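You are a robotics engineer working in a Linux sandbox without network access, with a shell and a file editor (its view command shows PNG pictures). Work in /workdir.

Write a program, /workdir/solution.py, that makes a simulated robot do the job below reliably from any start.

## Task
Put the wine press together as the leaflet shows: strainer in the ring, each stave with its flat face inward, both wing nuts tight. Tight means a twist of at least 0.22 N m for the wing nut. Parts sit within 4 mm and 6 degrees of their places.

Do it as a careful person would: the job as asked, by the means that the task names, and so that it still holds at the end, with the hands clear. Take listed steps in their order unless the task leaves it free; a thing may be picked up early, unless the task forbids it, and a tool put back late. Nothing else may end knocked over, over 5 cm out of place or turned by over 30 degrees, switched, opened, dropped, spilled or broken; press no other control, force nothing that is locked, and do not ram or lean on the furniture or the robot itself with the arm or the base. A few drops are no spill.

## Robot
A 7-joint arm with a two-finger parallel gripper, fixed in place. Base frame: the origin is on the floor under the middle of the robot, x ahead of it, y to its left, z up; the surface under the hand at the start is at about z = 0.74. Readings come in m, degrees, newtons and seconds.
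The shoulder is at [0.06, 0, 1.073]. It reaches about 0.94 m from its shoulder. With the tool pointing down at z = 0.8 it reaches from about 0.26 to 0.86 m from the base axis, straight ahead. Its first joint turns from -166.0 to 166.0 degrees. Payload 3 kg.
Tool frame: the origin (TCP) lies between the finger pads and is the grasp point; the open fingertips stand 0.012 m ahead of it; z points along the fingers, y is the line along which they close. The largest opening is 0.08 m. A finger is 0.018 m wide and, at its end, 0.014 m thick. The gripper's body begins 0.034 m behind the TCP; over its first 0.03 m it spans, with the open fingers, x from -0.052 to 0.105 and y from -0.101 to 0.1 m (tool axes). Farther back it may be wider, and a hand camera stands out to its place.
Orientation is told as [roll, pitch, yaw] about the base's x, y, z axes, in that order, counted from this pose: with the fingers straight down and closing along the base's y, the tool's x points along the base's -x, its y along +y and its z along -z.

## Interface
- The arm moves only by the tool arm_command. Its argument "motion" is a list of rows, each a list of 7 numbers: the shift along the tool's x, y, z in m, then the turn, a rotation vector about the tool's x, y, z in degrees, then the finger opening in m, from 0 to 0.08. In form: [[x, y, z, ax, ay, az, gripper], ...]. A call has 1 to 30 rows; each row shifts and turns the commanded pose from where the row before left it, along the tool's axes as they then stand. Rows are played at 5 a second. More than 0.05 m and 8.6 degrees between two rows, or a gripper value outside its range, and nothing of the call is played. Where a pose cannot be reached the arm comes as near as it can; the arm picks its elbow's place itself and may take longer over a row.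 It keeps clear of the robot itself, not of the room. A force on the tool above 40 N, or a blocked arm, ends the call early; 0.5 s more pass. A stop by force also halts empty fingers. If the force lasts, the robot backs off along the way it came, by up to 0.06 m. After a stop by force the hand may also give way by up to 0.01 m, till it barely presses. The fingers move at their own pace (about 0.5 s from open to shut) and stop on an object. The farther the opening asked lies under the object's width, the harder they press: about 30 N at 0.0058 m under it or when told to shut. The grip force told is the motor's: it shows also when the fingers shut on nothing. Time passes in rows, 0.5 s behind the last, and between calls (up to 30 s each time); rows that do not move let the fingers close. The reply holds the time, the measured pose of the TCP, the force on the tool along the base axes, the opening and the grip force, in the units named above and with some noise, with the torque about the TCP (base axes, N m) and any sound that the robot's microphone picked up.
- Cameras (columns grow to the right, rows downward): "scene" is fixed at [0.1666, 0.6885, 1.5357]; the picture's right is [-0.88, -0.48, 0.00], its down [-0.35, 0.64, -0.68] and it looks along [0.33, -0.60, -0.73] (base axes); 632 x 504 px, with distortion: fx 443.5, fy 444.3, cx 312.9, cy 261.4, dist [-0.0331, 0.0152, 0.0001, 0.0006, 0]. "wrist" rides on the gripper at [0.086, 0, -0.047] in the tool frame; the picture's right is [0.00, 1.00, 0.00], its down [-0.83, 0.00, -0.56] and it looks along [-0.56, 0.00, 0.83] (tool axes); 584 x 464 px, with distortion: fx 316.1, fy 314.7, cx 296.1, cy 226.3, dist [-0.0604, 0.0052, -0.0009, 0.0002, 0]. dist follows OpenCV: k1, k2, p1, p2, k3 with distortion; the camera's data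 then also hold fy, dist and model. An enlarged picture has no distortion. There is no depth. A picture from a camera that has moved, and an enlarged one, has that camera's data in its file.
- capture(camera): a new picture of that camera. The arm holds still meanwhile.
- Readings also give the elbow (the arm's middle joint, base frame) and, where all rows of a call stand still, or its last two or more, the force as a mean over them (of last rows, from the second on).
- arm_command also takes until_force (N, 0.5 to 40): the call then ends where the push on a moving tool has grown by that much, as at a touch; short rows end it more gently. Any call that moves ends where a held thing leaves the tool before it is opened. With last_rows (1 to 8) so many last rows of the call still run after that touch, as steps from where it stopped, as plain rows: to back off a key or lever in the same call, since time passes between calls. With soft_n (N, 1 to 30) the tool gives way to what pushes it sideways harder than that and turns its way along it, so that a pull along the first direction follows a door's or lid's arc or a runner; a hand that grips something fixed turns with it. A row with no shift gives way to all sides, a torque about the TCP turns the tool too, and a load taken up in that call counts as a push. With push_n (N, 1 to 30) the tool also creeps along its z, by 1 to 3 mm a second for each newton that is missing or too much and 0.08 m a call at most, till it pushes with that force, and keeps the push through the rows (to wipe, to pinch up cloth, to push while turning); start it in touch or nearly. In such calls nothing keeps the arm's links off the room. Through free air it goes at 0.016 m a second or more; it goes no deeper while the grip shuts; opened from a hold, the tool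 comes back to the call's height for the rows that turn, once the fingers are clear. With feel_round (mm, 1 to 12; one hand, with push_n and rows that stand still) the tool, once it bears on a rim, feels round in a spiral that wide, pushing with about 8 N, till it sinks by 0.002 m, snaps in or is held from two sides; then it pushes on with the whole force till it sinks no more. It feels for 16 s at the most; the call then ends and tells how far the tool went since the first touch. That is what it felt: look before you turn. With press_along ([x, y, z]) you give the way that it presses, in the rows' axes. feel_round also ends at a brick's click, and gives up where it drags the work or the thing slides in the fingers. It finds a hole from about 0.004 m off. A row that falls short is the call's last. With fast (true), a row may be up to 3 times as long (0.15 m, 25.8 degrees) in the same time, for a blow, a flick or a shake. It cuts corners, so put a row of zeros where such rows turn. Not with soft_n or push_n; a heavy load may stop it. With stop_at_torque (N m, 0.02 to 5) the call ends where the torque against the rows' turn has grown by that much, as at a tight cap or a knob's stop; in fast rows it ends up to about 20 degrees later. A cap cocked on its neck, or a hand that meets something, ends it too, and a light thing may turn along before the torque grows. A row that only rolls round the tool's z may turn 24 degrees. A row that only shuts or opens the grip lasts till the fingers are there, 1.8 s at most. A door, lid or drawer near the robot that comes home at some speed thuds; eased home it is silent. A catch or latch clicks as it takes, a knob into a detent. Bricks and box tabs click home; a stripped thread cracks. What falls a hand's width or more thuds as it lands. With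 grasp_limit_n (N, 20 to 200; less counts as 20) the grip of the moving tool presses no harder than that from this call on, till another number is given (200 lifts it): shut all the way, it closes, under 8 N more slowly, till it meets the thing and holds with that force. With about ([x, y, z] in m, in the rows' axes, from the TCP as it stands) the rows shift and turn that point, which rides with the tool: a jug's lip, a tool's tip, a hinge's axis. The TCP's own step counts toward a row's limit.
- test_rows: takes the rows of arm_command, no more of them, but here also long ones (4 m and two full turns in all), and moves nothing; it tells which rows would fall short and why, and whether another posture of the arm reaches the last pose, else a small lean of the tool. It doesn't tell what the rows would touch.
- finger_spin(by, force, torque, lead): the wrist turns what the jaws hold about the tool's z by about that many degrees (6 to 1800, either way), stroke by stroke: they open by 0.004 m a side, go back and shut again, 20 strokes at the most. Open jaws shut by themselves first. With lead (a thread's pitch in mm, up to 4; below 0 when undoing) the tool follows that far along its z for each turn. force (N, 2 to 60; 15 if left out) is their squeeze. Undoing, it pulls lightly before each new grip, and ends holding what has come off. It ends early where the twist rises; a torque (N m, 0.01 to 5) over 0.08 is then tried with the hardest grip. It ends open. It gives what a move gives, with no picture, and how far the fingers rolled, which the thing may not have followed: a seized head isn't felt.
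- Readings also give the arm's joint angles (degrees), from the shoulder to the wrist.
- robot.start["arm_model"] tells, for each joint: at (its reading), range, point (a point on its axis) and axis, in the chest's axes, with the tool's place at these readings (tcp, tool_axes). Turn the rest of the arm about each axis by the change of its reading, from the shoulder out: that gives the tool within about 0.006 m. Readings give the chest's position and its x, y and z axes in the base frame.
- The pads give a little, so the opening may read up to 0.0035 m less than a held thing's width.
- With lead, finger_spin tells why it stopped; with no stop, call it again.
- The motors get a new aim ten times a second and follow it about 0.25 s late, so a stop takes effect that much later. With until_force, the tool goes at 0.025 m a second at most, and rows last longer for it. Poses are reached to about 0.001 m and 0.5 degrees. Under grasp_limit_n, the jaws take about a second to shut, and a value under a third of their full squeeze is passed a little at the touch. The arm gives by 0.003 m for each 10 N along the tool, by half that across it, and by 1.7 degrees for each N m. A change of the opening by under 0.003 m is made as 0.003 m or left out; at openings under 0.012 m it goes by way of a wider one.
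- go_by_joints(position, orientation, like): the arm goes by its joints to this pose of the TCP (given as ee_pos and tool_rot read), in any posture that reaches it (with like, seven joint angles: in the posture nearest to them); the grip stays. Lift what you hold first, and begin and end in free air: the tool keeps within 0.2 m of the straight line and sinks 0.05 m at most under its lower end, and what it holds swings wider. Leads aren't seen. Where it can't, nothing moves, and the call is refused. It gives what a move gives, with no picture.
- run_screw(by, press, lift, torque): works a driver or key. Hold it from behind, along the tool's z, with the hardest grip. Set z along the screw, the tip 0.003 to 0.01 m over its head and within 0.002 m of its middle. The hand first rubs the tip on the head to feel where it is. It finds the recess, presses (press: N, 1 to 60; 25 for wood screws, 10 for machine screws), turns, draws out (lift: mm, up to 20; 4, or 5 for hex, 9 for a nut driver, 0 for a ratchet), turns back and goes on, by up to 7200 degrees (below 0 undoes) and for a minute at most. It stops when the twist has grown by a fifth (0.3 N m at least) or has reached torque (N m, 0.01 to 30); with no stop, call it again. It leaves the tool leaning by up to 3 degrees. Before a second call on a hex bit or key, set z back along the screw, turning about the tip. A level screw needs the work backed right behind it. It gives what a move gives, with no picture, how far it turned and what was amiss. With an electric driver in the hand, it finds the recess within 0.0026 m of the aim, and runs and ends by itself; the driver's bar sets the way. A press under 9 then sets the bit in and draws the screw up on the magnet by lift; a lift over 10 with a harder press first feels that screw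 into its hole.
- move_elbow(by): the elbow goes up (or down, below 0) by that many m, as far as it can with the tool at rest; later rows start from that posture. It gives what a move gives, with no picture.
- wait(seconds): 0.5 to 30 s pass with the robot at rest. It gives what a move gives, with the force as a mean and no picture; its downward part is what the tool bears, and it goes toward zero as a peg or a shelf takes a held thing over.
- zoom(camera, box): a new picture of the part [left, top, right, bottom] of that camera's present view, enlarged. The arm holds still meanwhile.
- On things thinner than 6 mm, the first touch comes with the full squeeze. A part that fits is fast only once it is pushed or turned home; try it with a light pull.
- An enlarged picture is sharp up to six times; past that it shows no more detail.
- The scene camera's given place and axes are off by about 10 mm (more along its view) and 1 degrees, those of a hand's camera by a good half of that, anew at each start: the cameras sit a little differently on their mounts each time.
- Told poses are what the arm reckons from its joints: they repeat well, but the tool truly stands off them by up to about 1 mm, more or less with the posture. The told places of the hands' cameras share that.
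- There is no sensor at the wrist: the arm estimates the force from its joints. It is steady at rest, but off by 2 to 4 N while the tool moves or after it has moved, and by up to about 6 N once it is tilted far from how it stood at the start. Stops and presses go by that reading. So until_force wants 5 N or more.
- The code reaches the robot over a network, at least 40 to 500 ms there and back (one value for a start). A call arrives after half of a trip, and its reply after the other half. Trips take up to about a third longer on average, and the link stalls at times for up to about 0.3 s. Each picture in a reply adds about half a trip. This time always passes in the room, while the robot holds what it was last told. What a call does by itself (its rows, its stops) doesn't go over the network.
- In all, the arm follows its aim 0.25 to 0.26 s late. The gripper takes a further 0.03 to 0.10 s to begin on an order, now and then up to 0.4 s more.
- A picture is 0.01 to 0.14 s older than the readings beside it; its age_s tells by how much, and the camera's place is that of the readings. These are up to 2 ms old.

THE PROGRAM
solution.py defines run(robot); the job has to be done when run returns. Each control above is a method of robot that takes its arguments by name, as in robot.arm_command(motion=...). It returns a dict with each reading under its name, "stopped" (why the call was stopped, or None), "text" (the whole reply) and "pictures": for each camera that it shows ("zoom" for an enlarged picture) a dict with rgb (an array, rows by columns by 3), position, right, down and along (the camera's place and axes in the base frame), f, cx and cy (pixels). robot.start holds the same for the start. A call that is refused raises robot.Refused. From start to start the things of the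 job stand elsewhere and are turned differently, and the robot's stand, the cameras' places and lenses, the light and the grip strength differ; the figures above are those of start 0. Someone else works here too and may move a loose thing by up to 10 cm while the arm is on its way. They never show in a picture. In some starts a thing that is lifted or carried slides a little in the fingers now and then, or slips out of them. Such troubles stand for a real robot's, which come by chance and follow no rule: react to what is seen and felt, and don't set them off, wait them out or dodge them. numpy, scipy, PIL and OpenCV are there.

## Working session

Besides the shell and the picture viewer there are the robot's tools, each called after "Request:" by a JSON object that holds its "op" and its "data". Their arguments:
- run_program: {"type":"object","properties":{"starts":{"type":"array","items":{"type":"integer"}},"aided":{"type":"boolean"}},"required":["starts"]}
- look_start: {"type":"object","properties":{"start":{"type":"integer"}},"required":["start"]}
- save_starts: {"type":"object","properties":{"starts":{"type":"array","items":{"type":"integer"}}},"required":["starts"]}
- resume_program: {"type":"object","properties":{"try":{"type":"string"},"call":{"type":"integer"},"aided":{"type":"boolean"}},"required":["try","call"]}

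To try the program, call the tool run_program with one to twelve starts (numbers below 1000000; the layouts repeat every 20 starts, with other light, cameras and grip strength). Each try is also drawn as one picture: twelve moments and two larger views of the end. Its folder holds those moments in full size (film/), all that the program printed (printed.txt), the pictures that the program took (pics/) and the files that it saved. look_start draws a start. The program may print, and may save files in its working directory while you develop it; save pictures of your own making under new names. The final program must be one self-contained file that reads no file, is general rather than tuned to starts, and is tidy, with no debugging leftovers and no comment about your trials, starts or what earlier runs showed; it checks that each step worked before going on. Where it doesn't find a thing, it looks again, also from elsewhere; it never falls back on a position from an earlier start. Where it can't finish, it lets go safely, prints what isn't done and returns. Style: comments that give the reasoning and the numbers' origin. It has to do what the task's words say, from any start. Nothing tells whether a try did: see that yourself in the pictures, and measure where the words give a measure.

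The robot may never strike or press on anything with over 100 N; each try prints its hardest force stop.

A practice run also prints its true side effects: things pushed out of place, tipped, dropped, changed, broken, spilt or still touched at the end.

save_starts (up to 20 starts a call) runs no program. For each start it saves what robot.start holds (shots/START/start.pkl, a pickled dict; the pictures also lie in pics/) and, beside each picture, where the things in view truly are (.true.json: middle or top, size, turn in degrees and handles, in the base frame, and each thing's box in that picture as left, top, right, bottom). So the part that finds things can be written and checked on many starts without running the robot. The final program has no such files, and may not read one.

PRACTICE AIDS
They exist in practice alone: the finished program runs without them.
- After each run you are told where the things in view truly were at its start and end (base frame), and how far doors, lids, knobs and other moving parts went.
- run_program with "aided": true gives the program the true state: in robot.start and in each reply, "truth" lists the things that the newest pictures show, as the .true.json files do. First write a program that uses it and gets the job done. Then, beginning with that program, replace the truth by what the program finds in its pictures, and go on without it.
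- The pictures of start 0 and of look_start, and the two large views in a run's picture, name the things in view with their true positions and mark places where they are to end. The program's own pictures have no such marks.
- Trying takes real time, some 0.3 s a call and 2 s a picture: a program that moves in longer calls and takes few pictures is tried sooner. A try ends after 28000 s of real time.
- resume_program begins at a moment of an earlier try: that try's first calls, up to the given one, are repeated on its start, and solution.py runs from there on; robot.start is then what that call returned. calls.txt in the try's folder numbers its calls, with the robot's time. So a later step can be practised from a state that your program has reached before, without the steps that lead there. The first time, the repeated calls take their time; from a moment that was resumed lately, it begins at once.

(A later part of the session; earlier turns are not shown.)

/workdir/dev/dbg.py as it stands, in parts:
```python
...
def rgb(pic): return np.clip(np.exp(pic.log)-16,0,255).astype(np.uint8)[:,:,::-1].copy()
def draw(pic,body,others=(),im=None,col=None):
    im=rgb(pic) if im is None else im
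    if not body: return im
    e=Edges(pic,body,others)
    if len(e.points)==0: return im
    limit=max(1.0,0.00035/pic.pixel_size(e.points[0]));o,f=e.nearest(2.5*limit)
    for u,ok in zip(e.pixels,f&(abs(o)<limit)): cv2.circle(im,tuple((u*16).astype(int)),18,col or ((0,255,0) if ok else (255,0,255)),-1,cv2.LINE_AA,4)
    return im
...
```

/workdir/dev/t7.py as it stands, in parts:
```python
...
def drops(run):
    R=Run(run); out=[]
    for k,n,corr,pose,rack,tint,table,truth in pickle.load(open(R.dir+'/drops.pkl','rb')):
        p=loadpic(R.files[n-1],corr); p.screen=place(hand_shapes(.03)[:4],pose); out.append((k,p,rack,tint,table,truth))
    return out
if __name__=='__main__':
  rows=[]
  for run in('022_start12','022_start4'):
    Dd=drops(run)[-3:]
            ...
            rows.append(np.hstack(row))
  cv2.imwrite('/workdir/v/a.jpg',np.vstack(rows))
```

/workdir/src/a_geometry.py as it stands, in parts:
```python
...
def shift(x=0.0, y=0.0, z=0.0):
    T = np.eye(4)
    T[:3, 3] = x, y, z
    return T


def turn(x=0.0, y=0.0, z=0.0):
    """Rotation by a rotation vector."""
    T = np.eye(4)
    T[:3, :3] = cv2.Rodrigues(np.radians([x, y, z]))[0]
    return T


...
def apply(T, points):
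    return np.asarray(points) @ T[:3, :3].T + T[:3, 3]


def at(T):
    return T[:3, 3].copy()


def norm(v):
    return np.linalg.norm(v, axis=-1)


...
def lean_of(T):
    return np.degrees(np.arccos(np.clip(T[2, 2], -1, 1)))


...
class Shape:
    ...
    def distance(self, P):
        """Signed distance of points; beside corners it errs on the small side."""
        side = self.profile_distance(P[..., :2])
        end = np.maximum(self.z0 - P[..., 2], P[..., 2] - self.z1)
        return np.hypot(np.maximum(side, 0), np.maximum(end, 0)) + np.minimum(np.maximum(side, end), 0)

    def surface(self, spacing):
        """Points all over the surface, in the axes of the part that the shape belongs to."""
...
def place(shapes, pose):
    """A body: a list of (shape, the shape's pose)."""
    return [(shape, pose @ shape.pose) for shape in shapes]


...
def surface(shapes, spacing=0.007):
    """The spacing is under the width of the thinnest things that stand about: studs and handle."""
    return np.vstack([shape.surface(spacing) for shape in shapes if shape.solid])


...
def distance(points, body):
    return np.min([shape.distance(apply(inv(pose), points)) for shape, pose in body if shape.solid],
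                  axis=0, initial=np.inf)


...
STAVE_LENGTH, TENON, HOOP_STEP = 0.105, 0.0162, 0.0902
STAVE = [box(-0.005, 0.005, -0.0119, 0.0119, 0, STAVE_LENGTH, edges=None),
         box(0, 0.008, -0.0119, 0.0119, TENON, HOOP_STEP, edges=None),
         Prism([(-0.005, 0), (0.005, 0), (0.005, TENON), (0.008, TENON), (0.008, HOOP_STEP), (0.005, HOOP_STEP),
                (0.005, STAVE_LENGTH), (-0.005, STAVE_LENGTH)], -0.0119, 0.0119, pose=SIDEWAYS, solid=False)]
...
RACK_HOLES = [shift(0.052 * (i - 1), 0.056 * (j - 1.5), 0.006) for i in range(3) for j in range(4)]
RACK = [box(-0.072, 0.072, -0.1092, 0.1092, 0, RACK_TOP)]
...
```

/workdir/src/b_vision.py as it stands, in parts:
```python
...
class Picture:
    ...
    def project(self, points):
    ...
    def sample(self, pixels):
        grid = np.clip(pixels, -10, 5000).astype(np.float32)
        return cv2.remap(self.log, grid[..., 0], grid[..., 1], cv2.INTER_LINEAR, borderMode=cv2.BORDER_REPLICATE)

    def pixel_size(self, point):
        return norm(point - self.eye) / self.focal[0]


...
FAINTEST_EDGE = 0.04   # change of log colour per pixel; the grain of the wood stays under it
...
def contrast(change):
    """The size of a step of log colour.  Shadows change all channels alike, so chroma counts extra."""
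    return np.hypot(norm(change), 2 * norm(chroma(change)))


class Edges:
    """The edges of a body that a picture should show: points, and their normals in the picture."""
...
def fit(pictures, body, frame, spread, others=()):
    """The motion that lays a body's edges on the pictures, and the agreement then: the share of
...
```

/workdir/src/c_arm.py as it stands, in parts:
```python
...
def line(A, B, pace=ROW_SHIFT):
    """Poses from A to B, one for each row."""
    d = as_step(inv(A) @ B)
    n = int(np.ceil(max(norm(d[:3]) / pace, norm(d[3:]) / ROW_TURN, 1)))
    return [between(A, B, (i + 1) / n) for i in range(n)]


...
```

```bash
cd /workdir; git -C /workdir status >/dev/null 2>&1 || true; mkdir -p bak; cp -r src bak/src_$(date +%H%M); mv src/g_job.py src/h_job.py; mv src/f_nuts.py src/g_nuts.py
sed -i "s/^A,B,C.*/A,B,C,D,E_,S,F,G=['src\/'+n for n in ('a_geometry.py','b_vision.py','c_arm.py','d_bench.py','e_handler.py','f_strays.py','g_nuts.py','h_job.py')]/" dev/ed.py
cat > src/f_strays.py <<'EOF'


# --------------------------------------------------------------------- fallen staves

BAR_TURN = 5   # degrees between the directions in which bars are sought


def bar_scores(picture, points, known):
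    """For each direction in the picture, how much it looks like the middle of a stave at each point:
    a long straight edge 5 to 13 mm off on either side.  A stave has the rack's colour, so that only
    its edges tell it, and those of the known body do not count."""
    plain = np.ones(picture.size[::-1], np.float32)
    if known:
        edges = Edges(picture, known)
        for pixel, along in zip(edges.pixels, edges.along):
            cv2.line(plain, *np.rint([pixel - 4 * along, pixel + 4 * along]).astype(int), 0, 3)
    pixels = picture.project(points)
    scale, half = 0.001 / picture.pixel_size(points.mean(0)), 260   # the cells are millimetres
    square = np.stack(np.meshgrid(*[np.arange(-half, half + 1)] * 2), -1)
    scores = []
    for angle in range(0, 180, BAR_TURN):
        axes = turn(z=angle)[:2, :2]
        grid = (picture.size / 2 + scale * square @ axes.T).astype(np.float32)
        colours = cv2.blur(picture.sample(grid), (7, 1))
        edge = contrast(np.roll(colours, 1, 0) - np.roll(colours, -1, 0))
        edge = edge / (edge + 3 * FAINTEST_EDGE) * cv2.remap(plain, grid, None, cv2.INTER_LINEAR)
        lines = cv2.blur(cv2.dilate(edge, np.ones((3, 1))), (95, 1))
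        sides = cv2.dilate(np.maximum(lines - cv2.blur(lines, (1, 21)), 0), np.ones((9, 1)))
        bars = np.sqrt(np.roll(sides, 9, 0) * np.roll(sides, -9, 0))
        column, row = np.rint((pixels - picture.size / 2) @ axes / scale + half).clip(0, 2 * half).astype(int).T
        scores.append(bars[row, column])
    return np.array(scores).T


def bar_poses(pictures, points, floor, known, count=6):
    """Poses, about their middles, of the staves that several pictures agree on best, among the
    points and no lower than the floor."""
    scores = [bar_scores(picture, points, known) for picture in pictures]
    best = np.argsort(-sum(score.max(1) for score in scores))[:6000]
    points = points[best]
    ways = np.array([turn(z=yaw) @ turn(y=lean) for lean in range(90, -1, -6)
                     for yaw in np.arange(0, 360, 5 / np.sin(np.radians(max(lean, 1))))])
    total = 0
    for picture, score in zip(pictures, scores):
        slopes = np.stack([picture.project(points + 0.001 * d) - picture.project(points) for d in np.eye(3)], -1)
        du, dv = (slopes @ ways[:, :3, 2].T).transpose(1, 0, 2)
        index = np.rint(np.degrees(np.arctan2(dv, du)) / BAR_TURN).astype(int) % score.shape[1]
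        total = total + np.take_along_axis(score[best], index, 1)
    total[points[:, 2:] - STAVE_LENGTH / 2 * ways[:, 2, 2] < floor - 0.004] = 0
    poses = []
    for _ in range(count):
        i, k = np.unravel_index(total.argmax(), total.shape)
        poses.append(shift(*points[i]) @ ways[k])
        axis = ways[k, :3, 2]
        near = (norm(np.cross(points - points[i], axis)) < 0.012) & (norm(points - points[i]) < 0.04)
        total[np.ix_(near, np.abs(ways[:, :3, 2] @ axis) > 0.94)] = 0
    return poses
EOF
cat > dev/t10.py <<'EOF'
from t7 import *
import time
MID=np.array([.0015,0,.0525])
def cases():
  for run in('022_start12','022_start4'):
    Dd=drops(run); prev=[]
    for k in range(4):
        ds=[d for d in Dd if d[0]==k]; ps=[d[1] for d in ds]; _,_,rack,tint,table,truth=ds[0]
        oak=[t for t in truth if 'oak' in t['name']]
        stray=[t for t in oak if t['tilt']>6]
        inr=[]
        for h in RACK_HOLES:
            for t in oak:
                if t['tilt']<=6 and norm(np.array(t['centre'])-apply(rack@h,[0,0,.0525]))<.008:
                    T=max([rack@h,rack@h@turn(z=180)],key=lambda T:-norm(apply(T,MID)[:2]-np.array(t['centre'])[:2])); inr.append(T)
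        yield run,k,ps,rack,table,stray,inr
if __name__=='__main__':
  ims=[]
  for run,k,ps,rack,table,stray,inr in cases():
    if k<3: continue
    known=place(RACK,rack)+[i for T in inr for i in place(STAVE,T)]
    c=at(rack); g=np.arange(-.16,.161,.004); pts=np.stack(np.meshgrid(g,g,np.arange(.006,.08,.004)),-1).reshape(-1,3)+c
    pts=pts[distance(pts,known)>.002]
    t=time.time(); poses=bar_poses(ps,pts,table,known,10); print(run,k,len(pts),round(time.time()-t,1),[(np.round(s['centre'],3).tolist(),s['tilt']) for s in stray])
    im=[rgb(p) for p in ps]
    for n,P in enumerate(poses):
        t=time.time(); tr=[]
        for roll in range(0,180,45):
            F=P@turn(z=roll); T=F@shift(*-MID)
            M,s=fit(ps,place(STAVE,T),F,[.003,.003,.008,3,3,12],known); tr.append((s,M@T))
        s,T=max(tr,key=lambda x:x[0]); d=min(norm(apply(T,MID)-np.array(q['centre'])) for q in stray)
        print('  ',n,at(P).round(3),round(lean_of(P)),'->',round(s,2),apply(T,MID).round(3),round(lean_of(T)),'miss',round(d*1e3,1),'pen',round(distance(apply(T,surface(STAVE)),known).min()*1e3,1),round(time.time()-t,1))
        for p,i in zip(ps,im):
            e=p.project(apply(P,[[0,0,-.05],[0,0,.05]])).astype(int); cv2.line(i,e[0],e[1],(255,255,0),1); cv2.putText(i,str(n),e[0],0,.5,(0,255,255))
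            if s>.45: draw(p,place(STAVE,T),known,i)
    ims.append(np.hstack(im))
  cv2.imwrite('/workdir/v/a.jpg',np.vstack(ims))
EOF
cd dev; python3 t10.py
```

```text
022_start12 3 111218 2.8 [([0.566, -0.243, 0.772], 90), ([0.5, -0.331, 0.746], 90), ([0.745, -0.429, 0.746], 90), ([0.638, -0.269, 0.772], 90)]
   0 [ 0.505 -0.335  0.751] 90 -> 0.73 [ 0.5   -0.331  0.748] 90 miss 2.0 pen 41.6 0.2
   1 [ 0.569 -0.243  0.767] 90 -> 0.84 [ 0.566 -0.243  0.773] 90 miss 1.5 pen -1.2 0.2
   2 [ 0.565 -0.243  0.779] 90 -> 0.84 [ 0.566 -0.243  0.774] 90 miss 2.0 pen -0.6 0.2
   3 [ 0.561 -0.235  0.791] 90 -> 0.46 [ 0.56  -0.244  0.788] 89 miss 17.7 pen 12.8 0.2
   4 [ 0.565 -0.243  0.775] 66 -> 0.53 [ 0.567 -0.245  0.774] 73 miss 2.6 pen -10.8 0.2
   5 [ 0.561 -0.227  0.755] 90 -> 0.37 [ 0.563 -0.23   0.761] 90 miss 17.4 pen -10.1 0.2
   6 [ 0.565 -0.239  0.791] 66 -> 0.52 [ 0.565 -0.242  0.784] 70 miss 12.4 pen -7.2 0.2
   7 [ 0.561 -0.231  0.767] 66 -> 0.54 [ 0.565 -0.239  0.764] 66 miss 8.5 pen -10.5 0.2
   8 [ 0.505 -0.331  0.759] 66 -> 0.51 [ 0.504 -0.332  0.753] 70 miss 8.8 pen 45.0 0.2
   9 [ 0.509 -0.323  0.775] 66 -> 0.39 [ 0.507 -0.327  0.766] 68 miss 22.1 pen 42.6 0.2
022_start4 3 110646 3.0 [([0.565, 0.219, 0.804], 19), ([0.523, 0.105, 0.754], 102), ([0.614, 0.063, 0.766], 90)]
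   0 [0.526 0.106 0.758] 84 -> 0.95 [0.523 0.105 0.754] 79 miss 0.4 pen -2.0 0.3
   1 [0.614 0.058 0.77 ] 84 -> 0.73 [0.614 0.063 0.767] 85 miss 1.0 pen -3.0 0.3
   2 [0.522 0.11  0.778] 72 -> 0.46 [0.522 0.115 0.783] 78 miss 30.5 pen 16.2 0.3
   3 [0.53  0.102 0.746] 84 -> 0.71 [0.524 0.104 0.752] 83 miss 2.7 pen -7.8 0.2
   4 [0.554 0.118 0.774] 78 -> 0.62 [0.544 0.113 0.76 ] 77 miss 23.7 pen -3.2 0.2
   5 [0.486 0.09  0.75 ] 78 -> 0.61 [0.488 0.091 0.747] 80 miss 37.9 pen 27.0 0.2
   6 [0.622 0.046 0.782] 66 -> 0.43 [0.617 0.057 0.78 ] 66 miss 15.4 pen 4.6 0.3
   7 [0.526 0.106 0.758] 66 -> 0.46 [0.522 0.104 0.758] 69 miss 4.2 pen -7.1 0.3
   8 [0.614 0.038 0.746] 84 -> 0.33 [0.609 0.048 0.745] 84 miss 26.2 pen -10.8 0.2
   9 [0.55  0.118 0.818] 66 -> 0.37 [0.553 0.125 0.823] 69 miss 77.6 pen 15.8 0.3
```

View /workdir/v/a.jpg

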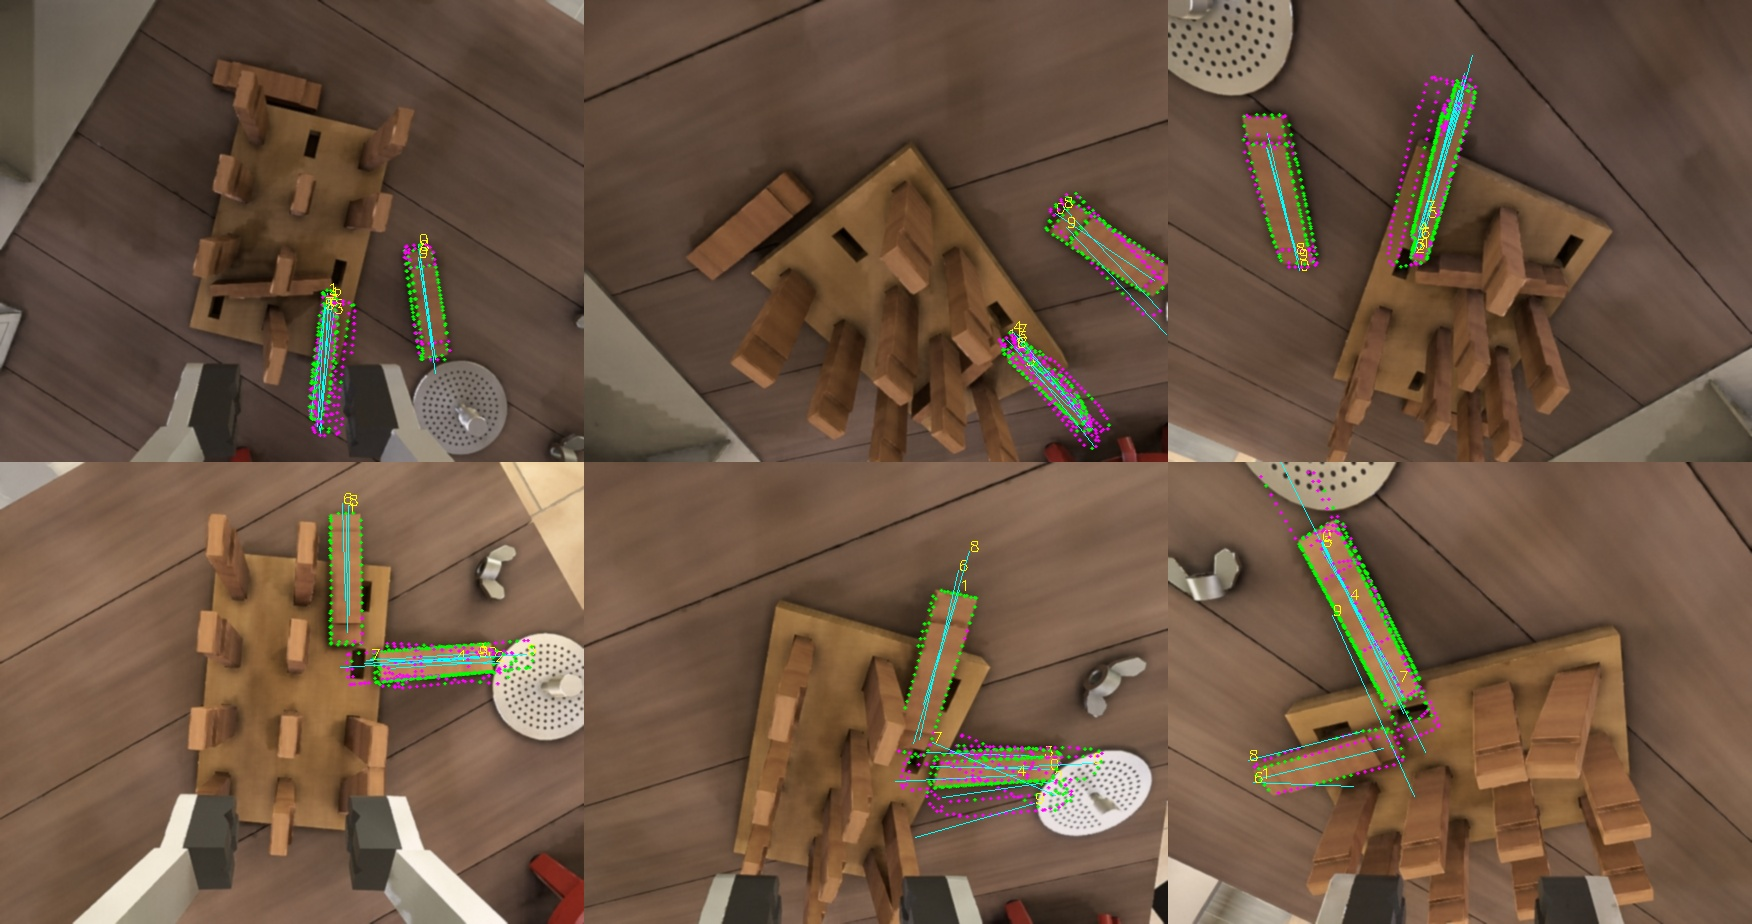

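```bash
cd /workdir; cat > dev/t11.py <<'EOF'
from t10 import *
for run,k,ps,rack,table,stray,inr in cases():
    known=place(RACK,rack)+[i for T in inr for i in place(STAVE,T)]
    print(run,k,[(np.round(s['centre'],3).tolist(),s['tilt']) for s in stray])
    for it in range(len(stray)+1):
        c=at(rack); g=np.arange(-.16,.161,.004); pts=np.stack(np.meshgrid(g,g,np.arange(.006,.08,.004)),-1).reshape(-1,3)+c
        pts=pts[distance(pts,known)>.002]
        t=time.time(); poses=bar_poses(ps,pts,table,known,20); tr=[]
        for n,P in enumerate(poses):
            for roll in range(0,180,45):
                F=P@turn(z=roll); T=F@shift(*-MID)
                M,s=fit(ps,place(STAVE,T),F,[.003,.003,.008,3,3,12],known); T=M@T
                q=apply(T,surface(STAVE)); pen=min(distance(q,known).min(),q[:,2].min()-table)
                if -.004<pen<.004: tr.append((s,T,n,pen))
        if not tr: print('   none'); break
        s,T,n,pen=max(tr,key=lambda x:x[0]); d=min([norm(apply(T,MID)-np.array(q['centre'])) for q in stray],default=9)
        print('  ',n,'->',round(s,2),apply(T,MID).round(3),round(lean_of(T)),'miss',round(d*1e3,1),'pen',round(pen*1e3,1),[len(Edges(p,place(STAVE,T),known).points) for p in ps],round(time.time()-t,1))
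        if d>.01: break
        known=known+place(STAVE,T)
EOF
cd dev; python3 t11.py
```

```text
022_start12 0 [([0.745, -0.429, 0.746], 90)]
   18 -> 0.87 [ 0.745 -0.428  0.747] 90 miss 1.7 pen -0.9 [64, 95, 21] 8.0
   17 -> 0.54 [ 0.606 -0.402  0.788] 94 miss 148.0 pen -3.8 [35, 91, 27] 8.3
022_start12 1 [([0.568, -0.243, 0.772], 90), ([0.745, -0.429, 0.746], 90)]
   5 -> 0.83 [ 0.744 -0.428  0.747] 91 miss 1.6 pen -1.5 [53, 83, 17] 8.4
   0 -> 0.74 [ 0.566 -0.241  0.774] 91 miss 3.7 pen -0.3 [69, 53, 84] 8.1
   0 -> 0.57 [ 0.657 -0.184  0.792] 11 miss 108.5 pen -2.1 [17, 4, 88] 8.3
022_start12 2 [([0.566, -0.243, 0.772], 90), ([0.745, -0.429, 0.746], 90), ([0.638, -0.269, 0.772], 90)]
   3 -> 0.71 [ 0.566 -0.243  0.774] 89 miss 2.3 pen -0.2 [68, 44, 86] 8.4
   0 -> 0.71 [ 0.745 -0.428  0.752] 81 miss 5.6 pen -1.7 [46, 81, 16] 7.4
   19 -> 0.54 [ 0.615 -0.205  0.809] 13 miss 72.3 pen -3.9 [24, 19, 82] 8.5
022_start12 3 [([0.566, -0.243, 0.772], 90), ([0.5, -0.331, 0.746], 90), ([0.745, -0.429, 0.746], 90), ([0.638, -0.269, 0.772], 90)]
   2 -> 0.84 [ 0.566 -0.243  0.774] 90 miss 2.0 pen -0.6 [58, 72, 70] 7.4
   5 -> 0.82 [ 0.744 -0.428  0.747] 91 miss 1.9 pen -1.2 [52, 81, 19] 8.2
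   0 -> 0.73 [ 0.5   -0.331  0.748] 90 miss 2.0 pen 0.3 [70, 86, 85] 7.7
   2 -> 0.49 [ 0.657 -0.184  0.794] 9 miss 89.8 pen 0.6 [33, 4, 88] 7.2
022_start4 0 []
   11 -> 0.5 [0.474 0.274 0.791] 15 miss 9000.0 pen -1.5 [0, 0, 78] 7.8
022_start4 1 [([0.523, 0.106, 0.754], 102)]
   4 -> 0.91 [0.523 0.105 0.754] 79 miss 1.0 pen -2.1 [58, 45, 81] 7.2
   6 -> 0.43 [0.567 0.017 0.822] 54 miss 120.5 pen 0.7 [15, 64, 49] 7.7
022_start4 2 [([0.565, 0.219, 0.804], 19), ([0.523, 0.105, 0.754], 102)]
   0 -> 0.88 [0.523 0.105 0.755] 79 miss 0.6 pen -1.6 [59, 47, 81] 7.7
   4 -> 0.43 [0.568 0.017 0.823] 53 miss 120.9 pen 0.7 [12, 62, 48] 7.8
022_start4 3 [([0.565, 0.219, 0.804], 19), ([0.523, 0.105, 0.754], 102), ([0.614, 0.063, 0.766], 90)]
   0 -> 0.95 [0.523 0.105 0.754] 79 miss 0.4 pen -2.0 [59, 61, 83] 8.2
   0 -> 0.73 [0.614 0.063 0.767] 85 miss 1.0 pen -3.0 [59, 62, 70] 7.6
   17 -> 0.55 [0.476 0.268 0.792] 15 miss 102.1 pen -2.0 [0, 0, 84] 7.6
```

```bash
cd /workdir; grep -h "grip 0.0 " runs/023_start6/log.txt | awk '{print $1,$4,$(NF)}' | tr '\n' ';'; echo; grep -n -i "STOP\|SOUND" runs/023_start11/log.txt | cut -c1-220 | head -12; sed -n '/^def hand_down/,/^$/p' src/a_geometry.py >/dev/null; cat runs/023_start6/printed.txt | tail -20
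```

```text
101.3 31.1 0.0211;145.3 31.4 0.0175;189.2 30.9 0.0094;231.9 31.1 0.0094;282.9 30.5 0.0094;350.4 31.2 0.0094;396.9 31.3 0.0094;441.6 30.6 0.0094;490.1 31.2 0.0094;535.1 31.0 0.0094;596.7 31.0 0.0094;639.9 31.0 0.0094;683.9 30.9 0.0094;725.4 31.4 0.0094;769.9 30.9 0.0043;809.2 31.2 0.0201;
117: 229.8   STOP 18 {} | p [ 0.6373 -0.0763  1.1396] pol [ 8. -4. 31.] F [-1.0, -0.8, 0.5] T [-0.02, -0.21, -0.2] w 0.0175 stopped in row 17: the force on the tool passed it
118: 229.8 !! find the arm did not get to its aim (stopped in row 17: the force on the tool passed its limit at 92 N (the readings are from after the stop); the commanded pose is now the measured one)
119: 229.8 !! review the arm did not get to its aim (stopped in row 17: the force on the tool passed its limit at 92 N (the readings are from after the stop); the commanded pose is now the measured one)
120: 229.8 !! bring the arm did not get to its aim (stopped in row 17: the force on the tool passed its limit at 92 N (the readings are from after the stop); the commanded pose is now the measured one)
121: 229.8 !! set_in the arm did not get to its aim (stopped in row 17: the force on the tool passed its limit at 92 N (the readings are from after the stop); the commanded pose is now the measured one)
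147: 315.6   STOP 29 {} | p [ 0.6373 -0.082   1.147 ] pol [11. -6. 29.] F [-9.2, 2.6, -0.8] T [-0.48, -1.16, -0.59] w 0.0175 stopped in row 28: the force on the tool passed it
148: 315.6 !! find the arm did not get to its aim (stopped in row 28: the force on the tool passed its limit at 69 N (the readings are from after the stop); the commanded pose is now the measured one)
149: 315.6 !! review the arm did not get to its aim (stopped in row 28: the force on the tool passed its limit at 69 N (the readings are from after the stop); the commanded pose is now the measured one)
150: 315.6 !! bring the arm did not get to its aim (stopped in row 28: the force on the tool passed its limit at 69 N (the readings are from after the stop); the commanded pose is now the measured one)
151: 315.6 !! set_in the arm did not get to its aim (stopped in row 28: the force on the tool passed its limit at 69 N (the readings are from after the stop); the commanded pose is now the measured one)
152: 316.6   STOP 2 {} | p [ 0.6373 -0.082   1.1472] pol [11. -6. 29.] F [-10.4, 4.6, 4.8] T [-0.64, -1.53, -0.51] w 0.0175 stopped in row 2: the force on the tool passed its
348: 623.4   STOP 3 {} | p [0.5728 0.3487 0.8732] pol [117.   1.   0.] F [0.2, -0.8, -2.5] T [0.01, -0.16, -0.23] w 0.0 stopped in row 3: the held thing left the tool; th
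wing nut 1: no pose of the hand is both in reach and clear
wing nut 1: no pose of the hand is both in reach and clear
wing nut 1: no pose of the hand is both in reach and clear
wing nut 1: no pose of the hand is both in reach and clear
FAILED wing nut 1
wing nut 2: no pose of the hand is both in reach and clear
wing nut 2: no pose of the hand is both in reach and clear
wing nut 2: no pose of the hand is both in reach and clear
wing nut 2: no pose of the hand is both in reach and clear
FAILED wing nut 2
real 1285
```

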